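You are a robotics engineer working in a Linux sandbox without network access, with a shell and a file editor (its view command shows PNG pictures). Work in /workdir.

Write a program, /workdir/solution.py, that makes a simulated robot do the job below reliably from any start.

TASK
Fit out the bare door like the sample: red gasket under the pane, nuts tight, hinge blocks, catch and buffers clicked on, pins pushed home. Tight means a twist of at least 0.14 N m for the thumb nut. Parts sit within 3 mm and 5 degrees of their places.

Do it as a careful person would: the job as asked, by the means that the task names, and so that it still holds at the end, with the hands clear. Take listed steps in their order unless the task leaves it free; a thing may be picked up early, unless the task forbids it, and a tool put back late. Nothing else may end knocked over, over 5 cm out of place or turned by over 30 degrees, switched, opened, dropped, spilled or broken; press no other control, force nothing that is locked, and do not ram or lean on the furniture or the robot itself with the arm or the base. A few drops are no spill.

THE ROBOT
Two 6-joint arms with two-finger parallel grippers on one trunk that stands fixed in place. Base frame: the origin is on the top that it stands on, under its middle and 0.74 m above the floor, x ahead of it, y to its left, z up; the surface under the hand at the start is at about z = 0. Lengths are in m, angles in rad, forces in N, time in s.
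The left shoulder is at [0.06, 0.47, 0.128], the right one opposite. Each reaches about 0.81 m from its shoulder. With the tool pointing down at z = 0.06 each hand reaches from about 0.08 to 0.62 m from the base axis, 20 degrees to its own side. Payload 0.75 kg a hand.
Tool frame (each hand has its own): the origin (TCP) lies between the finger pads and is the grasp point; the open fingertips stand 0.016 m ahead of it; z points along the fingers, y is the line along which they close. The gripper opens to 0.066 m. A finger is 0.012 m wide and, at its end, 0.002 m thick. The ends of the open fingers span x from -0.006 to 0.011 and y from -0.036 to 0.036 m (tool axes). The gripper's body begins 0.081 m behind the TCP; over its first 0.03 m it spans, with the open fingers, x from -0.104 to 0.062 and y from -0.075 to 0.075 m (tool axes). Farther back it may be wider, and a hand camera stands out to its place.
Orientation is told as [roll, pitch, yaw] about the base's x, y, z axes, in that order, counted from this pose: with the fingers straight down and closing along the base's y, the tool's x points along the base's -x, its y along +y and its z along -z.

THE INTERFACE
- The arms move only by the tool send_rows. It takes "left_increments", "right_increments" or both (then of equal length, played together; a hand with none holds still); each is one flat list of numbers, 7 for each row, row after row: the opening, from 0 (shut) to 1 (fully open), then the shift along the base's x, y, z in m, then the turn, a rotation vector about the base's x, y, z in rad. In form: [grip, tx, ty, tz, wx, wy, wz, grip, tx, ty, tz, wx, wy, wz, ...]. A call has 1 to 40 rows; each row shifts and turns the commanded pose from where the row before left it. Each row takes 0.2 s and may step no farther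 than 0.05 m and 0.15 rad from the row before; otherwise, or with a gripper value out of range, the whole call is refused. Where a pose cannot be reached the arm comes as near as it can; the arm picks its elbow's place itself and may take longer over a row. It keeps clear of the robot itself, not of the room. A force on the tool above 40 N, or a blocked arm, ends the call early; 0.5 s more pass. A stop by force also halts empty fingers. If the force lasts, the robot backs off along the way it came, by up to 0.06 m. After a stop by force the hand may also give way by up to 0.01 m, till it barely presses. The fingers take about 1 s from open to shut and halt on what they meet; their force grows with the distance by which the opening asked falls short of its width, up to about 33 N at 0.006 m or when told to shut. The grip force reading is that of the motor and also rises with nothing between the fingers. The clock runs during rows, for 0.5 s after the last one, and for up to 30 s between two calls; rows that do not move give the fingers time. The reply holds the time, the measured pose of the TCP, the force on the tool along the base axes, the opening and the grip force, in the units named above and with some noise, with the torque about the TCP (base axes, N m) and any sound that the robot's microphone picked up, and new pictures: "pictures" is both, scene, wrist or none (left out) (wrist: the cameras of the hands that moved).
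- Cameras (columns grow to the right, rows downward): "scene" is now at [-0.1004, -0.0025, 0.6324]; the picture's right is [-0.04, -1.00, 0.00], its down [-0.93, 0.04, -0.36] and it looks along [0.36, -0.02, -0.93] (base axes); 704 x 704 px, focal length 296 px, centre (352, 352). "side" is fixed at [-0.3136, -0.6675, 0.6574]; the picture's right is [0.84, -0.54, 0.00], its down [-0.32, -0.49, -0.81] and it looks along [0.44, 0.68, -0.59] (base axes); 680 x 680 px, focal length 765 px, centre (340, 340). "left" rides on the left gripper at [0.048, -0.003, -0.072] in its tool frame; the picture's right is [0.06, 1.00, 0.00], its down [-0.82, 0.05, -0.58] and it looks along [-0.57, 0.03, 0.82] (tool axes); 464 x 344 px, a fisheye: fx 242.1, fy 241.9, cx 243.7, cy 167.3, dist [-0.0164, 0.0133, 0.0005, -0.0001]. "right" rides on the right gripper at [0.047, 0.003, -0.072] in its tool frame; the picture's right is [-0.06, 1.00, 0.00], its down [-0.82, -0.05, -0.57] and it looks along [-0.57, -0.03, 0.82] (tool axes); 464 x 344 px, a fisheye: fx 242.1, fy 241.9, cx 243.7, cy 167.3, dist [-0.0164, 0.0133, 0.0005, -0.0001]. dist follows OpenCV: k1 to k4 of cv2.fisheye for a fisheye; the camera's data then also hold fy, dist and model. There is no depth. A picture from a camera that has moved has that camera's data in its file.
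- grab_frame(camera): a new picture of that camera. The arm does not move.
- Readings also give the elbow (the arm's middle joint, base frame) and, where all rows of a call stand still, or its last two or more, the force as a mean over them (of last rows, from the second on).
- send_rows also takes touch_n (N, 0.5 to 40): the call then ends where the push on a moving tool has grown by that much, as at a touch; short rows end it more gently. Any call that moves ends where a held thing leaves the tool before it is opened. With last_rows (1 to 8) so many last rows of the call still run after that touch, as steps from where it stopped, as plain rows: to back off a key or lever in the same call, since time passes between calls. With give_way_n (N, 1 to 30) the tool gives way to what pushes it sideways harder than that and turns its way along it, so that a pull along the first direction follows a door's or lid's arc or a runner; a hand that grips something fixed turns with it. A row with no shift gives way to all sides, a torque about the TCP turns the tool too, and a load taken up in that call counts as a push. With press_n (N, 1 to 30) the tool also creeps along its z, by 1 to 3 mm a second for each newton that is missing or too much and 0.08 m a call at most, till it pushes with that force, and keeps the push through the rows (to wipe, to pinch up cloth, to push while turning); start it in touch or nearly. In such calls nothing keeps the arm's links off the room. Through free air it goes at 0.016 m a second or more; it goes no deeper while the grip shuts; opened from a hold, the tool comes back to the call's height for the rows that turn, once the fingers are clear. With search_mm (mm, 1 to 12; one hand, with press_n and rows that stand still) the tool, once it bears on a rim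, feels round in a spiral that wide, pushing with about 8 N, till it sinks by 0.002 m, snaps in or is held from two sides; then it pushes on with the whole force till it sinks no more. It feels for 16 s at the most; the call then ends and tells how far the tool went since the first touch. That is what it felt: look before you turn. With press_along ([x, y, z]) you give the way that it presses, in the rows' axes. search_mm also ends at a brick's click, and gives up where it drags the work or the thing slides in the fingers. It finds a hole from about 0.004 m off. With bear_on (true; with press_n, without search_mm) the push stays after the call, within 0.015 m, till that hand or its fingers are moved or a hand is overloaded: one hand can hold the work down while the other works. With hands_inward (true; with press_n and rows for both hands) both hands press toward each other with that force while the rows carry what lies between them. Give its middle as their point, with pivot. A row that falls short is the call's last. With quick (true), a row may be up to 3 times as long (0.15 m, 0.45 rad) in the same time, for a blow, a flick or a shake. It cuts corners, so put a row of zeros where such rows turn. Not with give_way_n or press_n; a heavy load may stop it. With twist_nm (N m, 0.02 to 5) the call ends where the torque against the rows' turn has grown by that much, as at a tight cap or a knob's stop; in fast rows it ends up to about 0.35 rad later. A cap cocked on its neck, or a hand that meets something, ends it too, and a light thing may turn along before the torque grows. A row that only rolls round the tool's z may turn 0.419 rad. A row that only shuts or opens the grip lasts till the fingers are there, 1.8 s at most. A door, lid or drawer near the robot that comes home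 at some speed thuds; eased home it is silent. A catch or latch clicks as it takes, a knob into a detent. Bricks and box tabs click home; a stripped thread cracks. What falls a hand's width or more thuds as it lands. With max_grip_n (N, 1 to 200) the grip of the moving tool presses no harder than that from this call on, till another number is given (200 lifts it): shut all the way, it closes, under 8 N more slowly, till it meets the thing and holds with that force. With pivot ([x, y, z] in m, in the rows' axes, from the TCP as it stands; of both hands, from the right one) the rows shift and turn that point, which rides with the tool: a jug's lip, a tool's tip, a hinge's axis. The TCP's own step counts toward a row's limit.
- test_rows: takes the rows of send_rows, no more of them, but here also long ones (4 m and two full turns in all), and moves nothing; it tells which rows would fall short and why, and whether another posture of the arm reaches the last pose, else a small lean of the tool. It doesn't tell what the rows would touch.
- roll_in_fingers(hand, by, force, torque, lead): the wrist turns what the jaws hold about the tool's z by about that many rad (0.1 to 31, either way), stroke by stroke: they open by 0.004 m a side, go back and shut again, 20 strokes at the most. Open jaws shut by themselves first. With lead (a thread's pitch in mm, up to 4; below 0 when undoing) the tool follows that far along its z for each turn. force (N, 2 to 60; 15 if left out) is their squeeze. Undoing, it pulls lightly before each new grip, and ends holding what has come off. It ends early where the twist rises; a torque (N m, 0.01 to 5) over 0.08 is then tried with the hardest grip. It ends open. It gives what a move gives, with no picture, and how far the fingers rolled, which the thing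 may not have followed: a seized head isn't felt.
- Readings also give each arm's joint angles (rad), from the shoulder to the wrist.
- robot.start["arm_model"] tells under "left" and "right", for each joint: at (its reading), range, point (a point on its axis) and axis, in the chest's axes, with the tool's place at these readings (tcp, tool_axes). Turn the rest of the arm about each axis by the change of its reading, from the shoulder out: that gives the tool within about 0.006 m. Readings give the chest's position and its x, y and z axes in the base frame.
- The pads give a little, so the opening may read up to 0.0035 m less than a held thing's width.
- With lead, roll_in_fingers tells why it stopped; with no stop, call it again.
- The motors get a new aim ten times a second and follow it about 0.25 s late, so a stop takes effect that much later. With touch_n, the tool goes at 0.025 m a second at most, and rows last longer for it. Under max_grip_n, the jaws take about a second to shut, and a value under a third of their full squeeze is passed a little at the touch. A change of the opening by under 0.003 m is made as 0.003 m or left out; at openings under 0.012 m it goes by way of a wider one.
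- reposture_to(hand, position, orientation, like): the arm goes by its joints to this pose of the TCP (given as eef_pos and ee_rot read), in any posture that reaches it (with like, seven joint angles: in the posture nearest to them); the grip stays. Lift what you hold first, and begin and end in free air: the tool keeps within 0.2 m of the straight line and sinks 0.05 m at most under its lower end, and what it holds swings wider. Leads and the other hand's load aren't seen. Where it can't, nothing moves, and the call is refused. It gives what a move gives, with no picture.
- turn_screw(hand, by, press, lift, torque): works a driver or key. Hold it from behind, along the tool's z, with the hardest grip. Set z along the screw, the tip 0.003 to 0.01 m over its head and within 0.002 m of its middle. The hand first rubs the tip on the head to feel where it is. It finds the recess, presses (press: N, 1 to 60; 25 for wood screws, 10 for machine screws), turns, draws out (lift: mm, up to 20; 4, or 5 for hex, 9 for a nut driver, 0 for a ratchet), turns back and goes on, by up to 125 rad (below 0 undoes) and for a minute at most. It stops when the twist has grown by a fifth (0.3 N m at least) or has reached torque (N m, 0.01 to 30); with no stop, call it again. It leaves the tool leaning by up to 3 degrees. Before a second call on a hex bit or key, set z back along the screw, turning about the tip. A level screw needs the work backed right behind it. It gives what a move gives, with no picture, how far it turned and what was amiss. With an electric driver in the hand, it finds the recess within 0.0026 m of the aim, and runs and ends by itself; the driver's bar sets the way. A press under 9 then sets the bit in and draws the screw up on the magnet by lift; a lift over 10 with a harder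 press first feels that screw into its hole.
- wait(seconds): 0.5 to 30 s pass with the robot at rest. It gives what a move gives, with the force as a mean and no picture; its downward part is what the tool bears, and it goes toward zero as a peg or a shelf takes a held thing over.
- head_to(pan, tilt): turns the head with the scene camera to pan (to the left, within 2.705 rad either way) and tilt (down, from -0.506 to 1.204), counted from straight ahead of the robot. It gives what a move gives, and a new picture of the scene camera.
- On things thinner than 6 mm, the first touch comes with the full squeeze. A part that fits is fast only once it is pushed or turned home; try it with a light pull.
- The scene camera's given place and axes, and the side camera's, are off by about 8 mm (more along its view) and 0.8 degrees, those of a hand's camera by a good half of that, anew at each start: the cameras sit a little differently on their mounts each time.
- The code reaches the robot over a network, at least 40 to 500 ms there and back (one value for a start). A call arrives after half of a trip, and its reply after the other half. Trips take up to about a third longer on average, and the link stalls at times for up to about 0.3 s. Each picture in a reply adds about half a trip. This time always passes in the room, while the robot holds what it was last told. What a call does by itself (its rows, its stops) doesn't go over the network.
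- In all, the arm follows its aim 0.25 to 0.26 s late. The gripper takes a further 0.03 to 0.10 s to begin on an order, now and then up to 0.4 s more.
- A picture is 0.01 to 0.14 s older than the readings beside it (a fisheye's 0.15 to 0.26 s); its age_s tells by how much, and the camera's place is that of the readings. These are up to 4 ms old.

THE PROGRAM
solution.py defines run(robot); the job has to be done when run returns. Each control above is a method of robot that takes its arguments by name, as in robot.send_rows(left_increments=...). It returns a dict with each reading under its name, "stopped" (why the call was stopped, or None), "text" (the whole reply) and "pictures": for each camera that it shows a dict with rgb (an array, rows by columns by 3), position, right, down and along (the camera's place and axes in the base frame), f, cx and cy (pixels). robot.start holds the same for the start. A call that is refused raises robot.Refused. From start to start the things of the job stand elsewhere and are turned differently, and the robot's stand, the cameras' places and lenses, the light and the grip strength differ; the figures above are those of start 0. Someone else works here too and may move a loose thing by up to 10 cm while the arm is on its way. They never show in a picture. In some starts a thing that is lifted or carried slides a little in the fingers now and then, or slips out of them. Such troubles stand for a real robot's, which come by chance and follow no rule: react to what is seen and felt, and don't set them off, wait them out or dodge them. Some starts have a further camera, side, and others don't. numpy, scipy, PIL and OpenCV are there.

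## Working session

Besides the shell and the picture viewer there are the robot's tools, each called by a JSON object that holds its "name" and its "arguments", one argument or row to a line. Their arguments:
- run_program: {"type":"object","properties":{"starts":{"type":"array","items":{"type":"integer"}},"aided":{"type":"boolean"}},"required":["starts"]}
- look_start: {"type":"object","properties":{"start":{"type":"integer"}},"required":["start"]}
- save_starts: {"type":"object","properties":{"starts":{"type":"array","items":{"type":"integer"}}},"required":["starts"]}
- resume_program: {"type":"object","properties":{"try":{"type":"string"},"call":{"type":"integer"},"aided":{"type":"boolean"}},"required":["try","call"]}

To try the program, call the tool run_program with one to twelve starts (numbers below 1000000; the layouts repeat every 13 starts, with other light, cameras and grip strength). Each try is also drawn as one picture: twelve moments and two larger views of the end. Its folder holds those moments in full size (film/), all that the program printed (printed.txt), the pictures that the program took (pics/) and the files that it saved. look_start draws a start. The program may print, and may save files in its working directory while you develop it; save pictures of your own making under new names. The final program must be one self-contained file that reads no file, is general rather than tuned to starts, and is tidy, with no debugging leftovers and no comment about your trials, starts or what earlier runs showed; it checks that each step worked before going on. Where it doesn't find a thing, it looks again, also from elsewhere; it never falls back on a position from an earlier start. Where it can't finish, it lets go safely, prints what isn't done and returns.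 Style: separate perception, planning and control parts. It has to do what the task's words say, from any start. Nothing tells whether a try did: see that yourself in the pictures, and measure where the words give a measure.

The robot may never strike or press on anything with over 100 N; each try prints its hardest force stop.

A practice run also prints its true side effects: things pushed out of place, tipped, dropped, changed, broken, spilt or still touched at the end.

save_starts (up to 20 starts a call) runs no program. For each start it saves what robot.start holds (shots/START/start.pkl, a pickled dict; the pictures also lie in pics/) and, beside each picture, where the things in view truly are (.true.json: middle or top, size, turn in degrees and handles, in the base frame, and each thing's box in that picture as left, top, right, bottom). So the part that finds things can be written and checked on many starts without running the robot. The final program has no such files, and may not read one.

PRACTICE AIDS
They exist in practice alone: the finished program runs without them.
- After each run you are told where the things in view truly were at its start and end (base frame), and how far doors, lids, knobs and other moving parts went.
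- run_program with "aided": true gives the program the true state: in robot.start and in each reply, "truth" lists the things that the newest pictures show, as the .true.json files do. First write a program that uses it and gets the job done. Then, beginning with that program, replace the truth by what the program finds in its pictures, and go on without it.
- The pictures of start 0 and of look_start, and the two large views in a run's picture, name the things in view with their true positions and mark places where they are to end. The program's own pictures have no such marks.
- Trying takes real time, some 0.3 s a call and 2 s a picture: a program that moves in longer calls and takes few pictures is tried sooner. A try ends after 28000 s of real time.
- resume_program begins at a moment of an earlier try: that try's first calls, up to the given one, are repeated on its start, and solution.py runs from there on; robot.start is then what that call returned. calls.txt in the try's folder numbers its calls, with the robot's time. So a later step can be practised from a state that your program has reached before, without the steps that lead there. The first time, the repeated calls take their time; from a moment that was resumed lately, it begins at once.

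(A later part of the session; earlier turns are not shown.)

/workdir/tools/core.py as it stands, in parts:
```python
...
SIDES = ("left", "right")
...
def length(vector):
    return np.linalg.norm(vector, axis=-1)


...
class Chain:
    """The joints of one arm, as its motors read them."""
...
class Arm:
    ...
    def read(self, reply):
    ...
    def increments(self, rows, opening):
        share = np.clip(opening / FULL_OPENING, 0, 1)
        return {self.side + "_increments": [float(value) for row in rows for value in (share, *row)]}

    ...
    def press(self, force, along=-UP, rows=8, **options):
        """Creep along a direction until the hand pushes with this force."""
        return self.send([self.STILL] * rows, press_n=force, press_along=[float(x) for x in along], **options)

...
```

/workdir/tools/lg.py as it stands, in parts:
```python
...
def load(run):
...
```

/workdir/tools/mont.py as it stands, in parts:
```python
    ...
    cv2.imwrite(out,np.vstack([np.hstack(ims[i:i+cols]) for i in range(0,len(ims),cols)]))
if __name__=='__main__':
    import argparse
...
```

View /workdir/view/a.png

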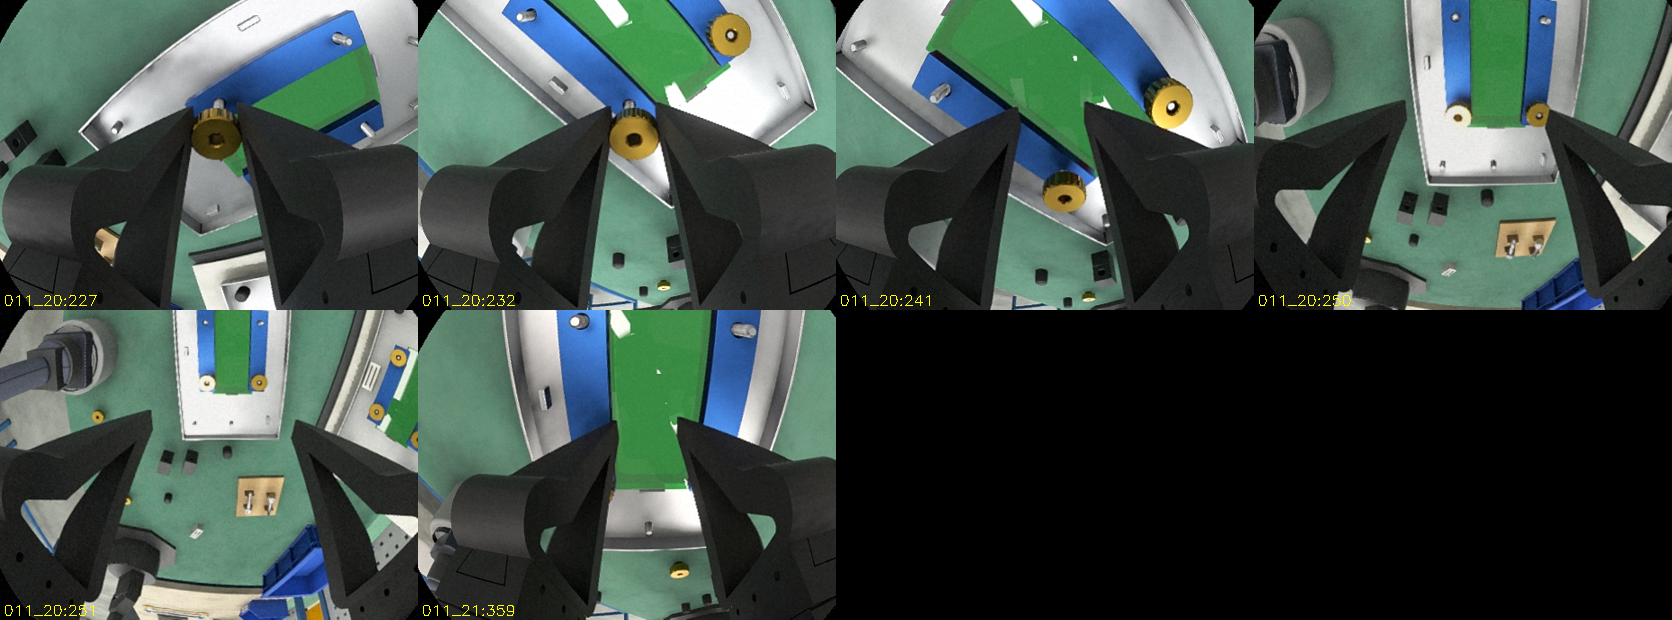

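```bash
cd /workdir; cat > tools/doormoves.py <<'E'
from lg import *
def what(e):
    kw=e.get('kw') or {}
    for s in SIDES:
        if s+'_increments' in kw:
            r=np.array(kw[s+'_increments']).reshape(-1,7); t=r[:,1:].sum(0)
            return '%s g%.0f n%d d%s rz %.2f %s'%(s[0],r[0,0]*66,len(r),t[:3]*1e3,t[5],{k:v for k,v in kw.items() if 'incr' not in k and k!='press_along'})
    return e['name']
if __name__=='__main__':
  for run in sys.argv[1:]:
    L=load(run.replace('_','_start')); last=None; print(run)
    for e in L:
        t=[x for x in e['r'].get('truth') or [] if 'bare' in x['name']]
        if not t: continue
        d=np.r_[np.array(t[0]['centre'][:2])*1e3,t[0]['yaw']]
        if last is not None and (length((d-last)[:2])>2.5 or abs(d-last)[2]>1.5): print('  ',e['n'],e['tag'][:14],d-last,'tilt',t[0]['tilt'],what(e))
        last=d
E
./py tools/doormoves.py 011_20 011_21 011_22 011_24 011_27 | cut -c1-150 | head -90; grep -h OVERHANG runs/011_start{20,21,22,24,27}/notes.txt | grep right
```

```text
011_20
   203 place thumb nu [-2.0 -3.0 -1.0] tilt 0 r g0 n29 d[ 0.0  0.0  0.0] rz -5.69 {'twist_nm': 0.1}
   241 place thumb nu [-13.0 -25.0   2.0] tilt 0 r g28 n16 d[ 0.0  0.0  0.0] rz 5.70 {'pictures': 'wrist'}
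011_21
   57 place gasket [ 2.0 -3.0  0.0] tilt 0 l g57 n1 d[ 0.0  0.0  0.0] rz 0.00 {}
   359 place thumb nu [-20.0  -5.0   3.0] tilt 0 r g28 n16 d[ 0.0  0.0  0.0] rz 5.68 {'pictures': 'wrist'}
   360 place thumb nu [-4.0  0.0  0.0] tilt 0 r g28 n3 d[-14.1   5.0  23.1] rz -0.01 {}
011_22
   364 place thumb nu [-2.0 -4.0 -1.0] tilt 0 r g0 n29 d[ 0.0  0.0  0.0] rz -5.68 {'twist_nm': 0.1}
   435 place thumb nu [ 0.0 -3.0  0.0] tilt 0 r g0 n29 d[ 0.0  0.0  0.0] rz -5.67 {'twist_nm': 0.1}
011_24
   438 place thumb nu [ 2.0 30.0 -3.0] tilt 0 r g28 n15 d[ 0.0  0.0  0.0] rz 5.03 {'pictures': 'wrist'}
011_27
   75 place gasket [ 3.0 -3.0 -1.0] tilt 0 l g57 n1 d[ 0.0  0.0  0.0] rz 0.00 {}
   277 place thumb nu [ 0.0 -3.0 -1.0] tilt 0 r g0 n29 d[ 0.0  0.0  0.0] rz -5.65 {'twist_nm': 0.1}
   317 place thumb nu [-3.0 -2.0  0.0] tilt 0 r g0 n29 d[ 0.0  0.0  0.0] rz -5.66 {'twist_nm': 0.1}
   434 place thumb nu [-3.0 -4.0  1.0] tilt 0 r g28 n6 d[ 0.0  0.0  0.0] rz 1.46 {'pictures': 'wrist'}
   435 place thumb nu [-4.0 -4.0  2.0] tilt 0 r g28 n3 d[-19.2  -2.7  12.7] rz -0.01 {}
   441 place thumb nu [-1.0 -3.0  0.0] tilt 0 r g0 n1 d[ 0.0  0.0  0.0] rz 0.00 {}
   459 place thumb nu [-3.0 -5.0  1.0] tilt 0 r g28 n1 d[ 0.0  0.0  0.0] rz 0.00 {}
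   717 place thumb nu [-5.0  1.0  0.0] tilt 0 r g0 n29 d[ 0.0  0.0  0.0] rz -5.68 {'twist_nm': 0.1}
   807 place thumb nu [-3.0 -5.0 -1.0] tilt 0 r g28 n10 d[ 0.0  0.0  0.0] rz 3.21 {'pictures': 'wrist'}
   855 place thumb nu [-3.0 -6.0 -1.0] tilt 0 r g28 n3 d[-19.4  -4.0  12.0] rz -0.00 {}
[20 44s] OVERHANG right -1.7
[20 43s] OVERHANG right 0.7
[20 44s] OVERHANG right 2.0
[20 48s] OVERHANG right -0.5
[20 51s] OVERHANG right 1.7
```

```bash
cd /workdir; awk '/TAKE.*thumb nut/{n++} n==1' runs/011_start2/notes.txt | grep -v -E "door ok|centre|held|locate" | cut -c1-175 | sed -n 4,42p; echo; awk '/PLACE.*thumb nut at .36, -31/{n++} n==1' runs/011_start27/notes.txt | grep -v -E "door ok|centre|held|locate" | cut -c1-175 | sed -n 1,42p
```

```text
[126 216s] PLACE right thumb nut at (36, 31) mm on the door
[131 225s]   stroke -2.85 2.85
[133 229s]   axis error [-0.8 -3.6 -0.2] sway [   -0.1    -2.5    10.2    -0.7   -10.4 -2615.8]
[136 232s]     dip 6.9: 1.00 [ 0.4  0.0 -0.3] F [ 0.4  1.5  2.8]
[136 232s]   enter [ 0.0  0.0] at [-0.3  0.3  8.2] tilt [-2.6  0.5 -0.3] F [ 0.4  1.5  2.8]
[137 233s]     dip 6.9: 0.56 [ 0.2 -0.1  1.3] F [-1.4 -3.9  6.2]
[138 235s]     dip 6.9: 0.02 [ 0.1 -0.0  1.2] F [-0.5 -6.4 13.4]
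[138 235s]    rests [-0.8  1.6  9.9] lean [-2.7 -3.4] roll -2.86 F [-0.5 -6.4 13.4] Tz 0.010 w 18.5
[139 244s]    turned [-1.1  0.3  4.4] lean [ -4.0 -10.5] roll 2.84 F [  1.8   1.0  12.1] Tz 0.060 w 18.5
[146 254s]    regripped [ 0.7 -0.5  7.3] lean [ -1.8 -15.9] roll -2.83 F [-0.4 -3.1  1.6] Tz 0.050 w 18.9
[147 262s]    turned [ 0.9 -0.3  6.5] lean [ -4.6 -20.0] roll 2.85 F [ 0.8 -0.9  1.7] Tz 0.090 w 18.7
[151 269s]    regripped [-0.0  0.6  5.6] lean [ -3.9 -13.2] roll -2.84 F [ 0.5 -1.1  2.1] Tz -0.090 w 18.9
[152 279s]    turned [ 0.0 -0.0  5.1] lean [ -4.9 -19.7] roll 2.83 F [ 0.1 -2.3  0.3] Tz 0.060 w 18.9
[157 287s]    regripped [ 0.4 -0.1  9.2] lean [ -4.7 -15.8] roll -2.85 F [ 2.6  7.1 -0.1] Tz -0.080 w 18.9
[158 296s]    turned [ 1.1 -1.3  9.0] lean [ -2.9 -20.5] roll 2.84 F [ 0.1 -0.1  0.0] Tz 0.070 w 18.9
[163 304s]    regripped [ 0.2  0.5  4.7] lean [ -2.6 -22.4] roll -2.84 F [-1.4 -4.2  2.4] Tz 0.000 w 18.9
[164 312s]    turned [ 0.1  0.2  4.1] lean [ -1.6 -26.8] roll 2.84 F [-1.0 -1.4  1.3] Tz 0.070 w 18.9
[169 320s]    regripped [ 0.6 -0.1  7.0] lean [ -7.2 -27.3] roll -2.85 F [-0.1 -0.4 -0.3] Tz -0.020 w 18.7
[170 331s]    turned [ 1.5 -0.8  7.5] lean [ -8.3 -29.7] roll 2.85 F [ 1.6  1.9  0.9] Tz 0.060 w 18.5
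[175 339s]    regripped [ 0.3 -0.2  5.1] lean [-11.2 -31.0] roll -2.84 F [-2.4 -6.7  0.4] Tz 0.010 w 18.5
[176 345s]   > send_rows STOP:stopped in row 21 (right hand): the torque grew by the amount asked; the commanded pose is now the measured one stopped in row 21 (right hand): t
[176 345s]    stopped [ 0.3  1.2  4.8] lean [ -2.5 -27.9] roll 1.16 F [-0.3  1.7 -0.2] Tz -0.130 w 18.7
[191 360s]    NOT tight [ 220.0  290.0  180.0  270.0  160.0  140.0  170.0  160.0  130.0  120.0  110.0   90.0  120.0  220.0  180.0] target 0.270
[200 372s]    regripped [ 0.1  0.9  8.7] lean [  6.8  13.3] roll -2.84 F [ 1.6  4.2  0.7] Tz 0.040 w 18.9
[201 373s]   > send_rows STOP:stopped in row 3 (right hand): the torque grew by the amount asked; the commanded pose is now the measured one stopped in row 3 (right hand): the
[201 373s]    stopped [ 0.1 -0.3  8.9] lean [  5.3  10.0] roll -2.46 F [ 0.0  2.1  2.0] Tz -0.180 w 18.5
[216 388s]    NOT tight [ 220.0  170.0  240.0  240.0  230.0  210.0  210.0  160.0  190.0  130.0   80.0  110.0   80.0  230.0  230.0] target 0.270
[221 394s]    regripped [ 0.6 -0.8  8.6] lean [ 0.4  9.1] roll -2.83 F [ 0.1  0.9  1.2] Tz -0.070 w 18.9
[222 395s]   > send_rows STOP:stopped in row 3 (right hand): the torque grew by the amount asked; the commanded pose is now the measured one stopped in row 3 (right hand): the
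[222 395s]    stopped [ 0.7 -1.3  8.6] lean [-0.2  7.1] roll -2.74 F [-0.8 -0.6  0.7] Tz -0.200 w 19.0
[237 410s]    NOT tight [ 130.0  160.0   90.0  180.0  100.0  130.0  160.0  200.0  220.0  230.0  220.0  200.0  250.0  190.0  220.0] target 0.270
[243 417s]    regripped [ 0.1  0.5  8.0] lean [-1.3 12.5] roll -2.84 F [ 1.0 -0.7  4.8] Tz 0.050 w 18.7
[244 418s]   > send_rows STOP:stopped in row 3 (right hand): the torque grew by the amount asked; the commanded pose is now the measured one stopped in row 3 (right hand): the
[244 418s]    stopped [-0.2  1.5  7.8] lean [-4.4 15.4] roll -2.38 F [-1.5 -0.5 -0.6] Tz -0.130 w 18.5
[259 434s]    NOT tight [ 210.0  250.0  230.0  200.0  240.0   10.0  110.0  160.0  110.0  170.0  190.0  190.0  110.0   60.0   60.0] target 0.270
[266 442s]    regripped [ 0.7 -0.6  4.4] lean [-20.4   7.6] roll -2.83 F [ 0.6 -0.6  4.8] Tz 0.080 w 18.7
[267 443s]   > send_rows STOP:stopped in row 4 (right hand): the torque grew by the amount asked; the commanded pose is now the measured one stopped in row 4 (right hand): the
[267 443s]    stopped [ 0.2 -3.0  4.6] lean [-26.1   2.3] roll -2.35 F [-0.2  0.6 -0.5] Tz -0.180 w 18.7
[282 458s]    NOT tight [ 230.0  200.0  220.0  200.0  240.0  190.0  200.0  180.0  120.0  120.0   80.0  130.0  180.0  220.0  290.0] target 0.270

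[292 553s] PLACE right thumb nut at (36, -31) mm on the door
[297 561s]   stroke -2.85 2.85
[299 566s]   axis error [ -8.4 -18.3  -0.4] sway [    1.1     0.3    28.2   -21.1   -54.5 -2597.3]
[303 572s]     dip 7.0: 0.52 [ 0.8  1.9  2.6] F [-0.6 -6.1  3.6]
[304 573s]     dip 7.0: -0.00 [ 0.8  2.0  2.6] F [-0.5 -2.5  7.6]
[304 573s]   enter [ 0.0  0.0] at [-2.2 -0.3 11.1] tilt [ 2.5 -5.7  0.6] F [-0.5 -2.5  7.6]
[307 578s]     dip 7.0: 0.74 [-0.5 -0.9  1.5] F [ 0.4 -3.1  2.5]
[308 579s]     dip 7.0: 0.87 [-0.3  0.1 -4.6] F [ 0.9 -2.4  5.5]
[308 579s]   enter [ 0.0  0.0] at [ 0.0 -0.3  3.9] tilt [ 1.2  0.9  0.2] F [ 0.9 -2.4  5.5]
[308 579s]    rests [ 0.7 -0.5  9.0] lean [-1.2 -4.6] roll -2.85 F [ 0.9 -2.4  5.5] Tz 0.020 w 18.6
[309 586s]    turned [ 1.3 -0.2  8.4] lean [  3.7 -12.0] roll 2.85 F [ 0.8  1.3  7.5] Tz 0.050 w 18.6
[316 598s]    regripped [ 1.3 -0.1  9.1] lean [ 3.7 -8.7] roll -2.84 F [ 0.9  2.3 -0.2] Tz 0.050 w 18.6
[317 604s]    turned [ 3.5 -2.1  9.1] lean [  3.2 -15.7] roll 2.84 F [ 0.2  0.1 -0.5] Tz 0.140 w 18.6
[322 613s]    regripped [-0.2 -0.3  7.2] lean [  1.9 -12.2] roll -2.85 F [-0.7 -1.8  4.1] Tz -0.030 w 18.9
[323 621s]    turned [ 0.0 -0.8  6.5] lean [  1.2 -13.4] roll 2.84 F [-0.3 -2.4  3.6] Tz 0.100 w 18.6
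[329 631s]    regripped [-1.3 -0.1  7.7] lean [ 2.1 -7.3] roll -2.84 F [ 0.9  6.6  0.2] Tz 0.090 w 18.9
[330 638s]    turned [-0.1  0.1  7.0] lean [ 0.5 -9.9] roll 2.84 F [ 0.6  1.5 -0.1] Tz 0.030 w 18.9
[335 647s]    regripped [ 0.3 -0.2  9.6] lean [ -0.6 -14.3] roll -2.84 F [ 0.2  5.5  0.2] Tz -0.020 w 18.9
[336 657s]    turned [ 1.7  1.1  9.1] lean [  1.9 -21.3] roll 2.84 F [ 0.3 -1.1  0.5] Tz 0.100 w 18.9
[341 666s]    regripped [ 0.4 -0.5  5.6] lean [  0.0 -30.7] roll -2.84 F [-1.5 -7.1  0.8] Tz -0.060 w 18.9
[342 675s]    turned [ 0.2  0.2  4.9] lean [  3.1 -33.0] roll 2.85 F [-0.9 -2.6  2.7] Tz 0.080 w 18.9
[350 688s]    regripped [ 0.1 -0.4  9.1] lean [-0.6  4.9] roll -2.85 F [ 0.2  1.4  3.9] Tz -0.060 w 18.9
[351 695s]   > send_rows STOP:stopped in row 21 (right hand): the torque grew by the amount asked; the commanded pose is now the measured one stopped in row 21 (right hand): t
[351 695s]    stopped [-0.7 -0.4  8.5] lean [ 1.5  7.2] roll 1.01 F [-0.6 -0.1 -0.1] Tz -0.210 w 18.6
[366 714s]    NOT tight [ 250.0  210.0  190.0  220.0  140.0  250.0  170.0  300.0  210.0  220.0   90.0  130.0  120.0  110.0  170.0] target 0.280
[371 722s]    regripped [-0.2 -0.2  8.0] lean [ -6.2 -16.8] roll -2.85 F [-1.4 -6.4 -0.7] Tz 0.000 w 18.9
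[372 723s]   > send_rows STOP:stopped in row 3 (right hand): the torque grew by the amount asked; the commanded pose is now the measured one stopped in row 3 (right hand): the
[372 723s]    stopped [-0.8 -0.1  7.8] lean [ -9.3 -15.3] roll -2.48 F [-0.1  0.9 -0.2] Tz -0.140 w 18.6
[387 742s]    NOT tight [ 210.0  260.0  210.0  230.0  220.0  200.0  180.0  200.0  120.0  150.0  140.0  110.0  140.0  180.0  160.0] target 0.280
[392 748s]    regripped [ 0.5 -0.4  7.2] lean [-10.0 -21.1] roll -2.83 F [ 0.2  6.0  1.8] Tz -0.080 w 18.9
[393 750s]   > send_rows STOP:stopped in row 3 (right hand): the torque grew by the amount asked; the commanded pose is now the measured one stopped in row 3 (right hand): the
[393 750s]    stopped [ 1.7 -1.6  7.3] lean [-13.7 -22.6] roll -2.43 F [-1.0 -1.0 -0.4] Tz -0.130 w 18.6
[408 768s]    NOT tight [ 200.0  230.0  270.0  140.0  220.0  220.0  180.0  190.0  160.0  130.0  130.0  120.0  140.0  190.0  230.0] target 0.280
[415 778s]    regripped [-1.7  0.0  7.1] lean [ 11.7 -14.4] roll -2.82 F [ 0.3  4.2  1.4] Tz 0.140 w 18.6
[416 780s]   > send_rows STOP:stopped in row 5 (right hand): the torque grew by the amount asked; the commanded pose is now the measured one stopped in row 5 (right hand): the
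[416 780s]    stopped [-3.5  6.5  7.2] lean [ 18.2 -15.3] roll -1.96 F [ 0.3  3.2  1.6] Tz -0.270 w 15.5
[431 799s]    NOT tight [ 350.0  130.0  140.0  150.0   70.0  170.0  230.0    0.0   30.0  120.0   60.0  110.0  130.0  230.0   10.0] target 0.280
[441 813s]    regripped [-0.7  0.4  8.6] lean [ 6.8 -4.7] roll -2.82 F [ 0.1  2.3  1.9] Tz 0.070 w 12.1
[442 814s]    stopped [-2.4  5.8  9.0] lean [ 8.6 -3.8] roll -2.06 F [ 1.8  1.0  0.9] Tz 0.060 w 0.0
[457 833s]    NOT tight [  70.0  100.0   30.0   60.0   90.0  110.0   90.0   30.0   40.0   50.0   50.0   40.0   50.0   60.0  110.0] target 0.280
[459 835s] TROUBLE it does not get tight
[460 837s]    rests [-1.5  8.4 71.4] lean [ 11.8 -13.1] roll -1.47 F [-0.1 -0.1 -2.3] Tz 0.030 w 27.9
```

```bash
cd /workdir; cat > /tmp/n2.py <<'E'
from lg import *
def show(run,lo,hi):
    L=load(run); ch=Chain(L[0]['r'],'right'); out=[]; prev=None
    for e in L:
        if lo<=e['n']<=hi and e['name']=='send_rows':
            r=e['r']; p=np.array(r['right_eef_pos']); t=r.get('truth') or []
            ns=[x for x in t if 'nut' in x['name'] and length((np.array(x['centre'])-p)[:2])<0.03]
            d=[x for x in t if 'bare' in x['name']]
            if ns and d: out.append('%d: hand %.1f nut %.0f door %.0f T %.2f w %.1f g %.0f'%(e['n'],np.degrees(r['right_ee_rot'][2]),ns[0]['yaw'],d[0]['yaw'],r['right_ft_torque'][2],1e3*r['right_grip_width'],r['right_grip_force']))
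    print(run); print('\n'.join(out))
show('011_start2',175,204); show('011_start20',202,214); show('011_start27',350,367)
E
./py /tmp/n2.py
```

```text
011_start2
175: hand -128.0 nut -111 door -71 T 0.01 w 18.5 g 25
176: hand 2.9 nut 20 door -71 T -0.13 w 18.7 g 25
177: hand 2.1 nut 19 door -71 T 0.22 w 18.7 g 25
178: hand -0.4 nut 19 door -71 T 0.29 w 18.9 g 25
179: hand -2.7 nut 18 door -71 T 0.18 w 18.9 g 25
180: hand -4.8 nut 18 door -71 T 0.27 w 18.9 g 25
181: hand -7.2 nut 18 door -71 T 0.16 w 19.0 g 25
182: hand -9.4 nut 18 door -71 T 0.14 w 19.0 g 25
183: hand -11.8 nut 17 door -71 T 0.17 w 19.0 g 25
184: hand -14.3 nut 17 door -71 T 0.16 w 19.0 g 25
185: hand -16.7 nut 17 door -71 T 0.13 w 18.9 g 26
186: hand -18.9 nut 17 door -71 T 0.12 w 18.9 g 25
187: hand -21.3 nut 17 door -71 T 0.11 w 18.7 g 25
188: hand -23.5 nut 17 door -71 T 0.09 w 18.7 g 25
189: hand -25.7 nut 17 door -71 T 0.12 w 18.5 g 24
190: hand -28.0 nut 17 door -71 T 0.22 w 18.5 g 25
191: hand -30.1 nut 17 door -71 T 0.18 w 18.7 g 25
192: hand -30.3 nut 16 door -71 T 0.17 w 18.7 g 25
193: hand -30.7 nut 16 door -71 T 0.03 w 28.7 g 0
194: hand -128.0 nut 16 door -71 T -0.06 w 28.7 g 0
195: hand -128.0 nut 16 door -71 T 0.00 w 28.7 g 0
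196: hand -128.4 nut 16 door -71 T 0.10 w 28.7 g 0
197: hand -127.8 nut 16 door -71 T -0.01 w 28.7 g 0
198: hand -128.2 nut 16 door -71 T 0.04 w 28.7 g 0
199: hand -128.4 nut 16 door -71 T 0.05 w 28.7 g 0
200: hand -128.3 nut 16 door -71 T 0.04 w 18.9 g 25
201: hand -150.1 nut 16 door -71 T -0.18 w 18.5 g 25
202: hand -150.9 nut 16 door -71 T 0.22 w 18.5 g 25
203: hand -153.4 nut 16 door -71 T 0.17 w 18.5 g 25
204: hand -155.6 nut 15 door -71 T 0.24 w 18.7 g 25
011_start20
202: hand -126.8 nut -156 door -80 T -0.01 w 18.9 g 31
203: hand 13.6 nut -3 door -81 T -0.17 w 18.5 g 31
204: hand 12.8 nut -3 door -81 T 0.21 w 18.5 g 31
205: hand 10.3 nut -6 door -81 T 0.19 w 18.5 g 32
206: hand 8.1 nut -8 door -81 T 0.23 w 18.5 g 31
207: hand 5.8 nut -10 door -81 T 0.23 w 18.5 g 31
208: hand 3.7 nut -11 door -81 T 0.27 w 18.5 g 30
209: hand 1.4 nut -13 door -81 T 0.21 w 18.5 g 31
210: hand -1.0 nut -14 door -81 T 0.26 w 18.5 g 31
211: hand -3.4 nut -16 door -81 T 0.31 w 18.5 g 31
212: hand -5.3 nut -17 door -81 T 0.36 w 18.5 g 31
213: hand -5.6 nut -18 door -81 T 0.24 w 18.5 g 32
214: hand -5.8 nut -18 door -81 T 0.05 w 28.7 g 0
011_start27
350: hand -113.4 nut 36 door -114 T -0.06 w 18.9 g 23
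351: hand 25.5 nut -176 door -114 T -0.21 w 18.6 g 23
352: hand 24.6 nut -176 door -114 T 0.25 w 18.6 g 23
353: hand 22.2 nut -177 door -114 T 0.21 w 18.6 g 23
354: hand 20.1 nut -179 door -114 T 0.19 w 18.6 g 23
355: hand 17.8 nut -180 door -114 T 0.22 w 18.6 g 23
356: hand 15.2 nut 178 door -114 T 0.14 w 18.6 g 23
357: hand 13.6 nut 178 door -114 T 0.25 w 18.6 g 23
358: hand 11.0 nut 177 door -114 T 0.17 w 18.6 g 23
359: hand 8.7 nut 177 door -114 T 0.30 w 18.9 g 23
360: hand 6.1 nut 176 door -114 T 0.21 w 18.9 g 23
361: hand 4.1 nut 176 door -114 T 0.22 w 18.9 g 23
362: hand 1.3 nut 176 door -114 T 0.09 w 18.6 g 23
363: hand -0.8 nut 176 door -114 T 0.13 w 18.6 g 23
364: hand -3.0 nut 176 door -114 T 0.12 w 18.3 g 23
365: hand -5.3 nut 176 door -114 T 0.11 w 18.3 g 24
366: hand -7.7 nut 176 door -114 T 0.17 w 18.3 g 23
367: hand -7.8 nut 176 door -114 T 0.15 w 18.3 g 23
```

```bash
cd /workdir; cat > /tmp/n3.py <<'E'
from lg import *
import re
for s in (2,20,21,22,23,24,26,27):
    run='011_start%d'%s; L=load(run); by={e['n']:e for e in L}
    N=open(f'runs/{run}/notes.txt').read().split('\n')
    def nut(n,p):
        for k in range(n,n-4,-1):
            t=by[k]['r'].get('truth') or []
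            ns=[x for x in t if 'nut' in x['name'] and length((np.array(x['centre'])-p)[:2])<0.012]; d=[x for x in t if 'bare' in x['name']]
            if ns and d: return ns[0]['yaw']-d[0]['yaw']
        return np.nan
    y0=None
    for l in N:
        m=re.match(r'\[(\d+) ',l)
        if not m: continue
        n=int(m.group(1)); 
        if 'right_eef_pos' not in by.get(n,{'r':{}})['r']: continue
        p=np.array(by[n]['r']['right_eef_pos'])
        if ' rests ' in l and 'w 2' not in l: y0=nut(n,p); dr=[]; print('\n',s,n,'grip %.0f'%by[n]['r']['right_grip_force'],end=' ')
        if ' turned ' in l: dr.append(by[n]['r']['right_ft_torque'][2])
        if ' stopped [' in l: print('| stop %.0f'%((y0-nut(n,p)+180)%360-180),end=' ')
        if ' tight [' in l:
            v=[float(x) for x in re.findall(r'[\d.]+',l.split('tight [')[1].split(']')[0])]
            print('-> %.0f'%((y0-nut(n,p)+180)%360-180),'NOT' if 'NOT' in l else '','peak3 %.0f'%max(np.mean(v[i:i+3]) for i in range(max(1,len(v)-2))),'base %.0f'%(1e3*np.mean(dr)),end=' ')
E
./py /tmp/n3.py | cut -c1-230
```

```text
 2 138 grip 25 | stop 20 -> 23 NOT peak3 247 base 68 | stop 24 -> 25 NOT peak3 237 base 68 | stop 25 -> 27 NOT peak3 223 base 68 | stop 28 -> 30 NOT peak3 230 base 68 | stop 30 -> 31 NOT peak3 230 base 68 | stop 31 -> nan NOT peak
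 2 352 grip 25 | stop -100 -> -66 NOT peak3 70 base nan | stop 70 -> 70 NOT peak3 257 base nan | stop 70 -> 71 NOT peak3 210 base nan | stop 72 -> 72  peak3 260 base nan 
 2 462 grip 25 | stop 18 -> 25 NOT peak3 223 base 85 | stop 25 -> 28 NOT peak3 220 base 85 | stop 28 -> 30 NOT peak3 257 base 85 | stop 30 -> 31 NOT peak3 227 base 85 | stop 37 -> 42  peak3 337 base 85 
 2 631 grip 25 | stop 15 -> 22 NOT peak3 243 base 77 | stop 22 -> 24 NOT peak3 240 base 77 | stop 24 -> 27 NOT peak3 247 base 77 | stop 27 -> 29 NOT peak3 260 base 77 | stop 30 -> 31 NOT peak3 253 base 77 | stop 31 -> 33 NOT peak3
 20 160 grip 31 | stop 8 -> 22  peak3 310 base 128 
 20 237 grip 31 
 21 210 grip 24 | stop 10 -> 22 NOT peak3 253 base 103 | stop 23 -> 30 NOT peak3 273 base 103 | stop 30 -> 32 NOT peak3 267 base 103 | stop 32 -> 37  peak3 383 base 103 
 21 355 grip 24 
 22 147 grip 33 | stop 15 -> 28  peak3 283 base 73 
 22 226 grip 33 | stop 23 -> 29 NOT peak3 253 base 75 | stop 31 -> 32  peak3 273 base 75 
 22 323 grip 33 | stop 14 -> 28  peak3 280 base 60 
 22 404 grip 33 | stop 14 -> 26  peak3 293 base 83 
 23 165 grip 33 | stop 14 -> 27  peak3 287 base 85 
 23 250 grip 33 | stop 28 -> 29  peak3 290 base 88 
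 23 326 grip 33 | stop 14 -> 28  peak3 293 base 85 
 23 403 grip 33 
 24 309 grip 32 | stop 24 -> 26  peak3 283 base 78 
 24 377 grip 33 | stop 26 -> 26 NOT peak3 183 base 88 
 26 159 grip 34 | stop 12 -> 27  peak3 287 base 63 
 26 242 grip 33 | stop 17 -> 27  peak3 283 base 70 
 26 321 grip 33 | stop 10 -> 24  peak3 277 base 80 
 26 408 grip 33 | stop 20 -> 23  peak3 277 base 78 
 27 228 grip 23 | stop 25 -> 29  peak3 300 base 97 
 27 308 grip 23 | stop 11 -> 19 NOT peak3 243 base 83 | stop 20 -> 23 NOT peak3 233 base 83 | stop 23 -> 25 NOT peak3 233 base 83 | stop 32 -> nan NOT peak3 207 base 83 | stop nan -> nan NOT peak3 97 base 83 | stop 33 -> 36  peak3
 27 581 grip 23 | stop 16 -> 23 NOT peak3 237 base 88 | stop 23 -> 25 NOT peak3 237 base 88 | stop 25 -> 27 NOT peak3 233 base 88 | stop 27 -> 30 NOT peak3 237 base 88 | stop 30 -> nan NOT peak3 80 base 88 | stop 30 -> 32 NOT peak
numpy/_core/fromnumeric.py:3860: RuntimeWarning: Mean of empty slice.
  return _methods._mean(a, axis=axis, dtype=dtype,
numpy/_core/_methods.py:144: RuntimeWarning: invalid value encountered in scalar divide
  ret = ret.dtype.type(ret / rcount)
```

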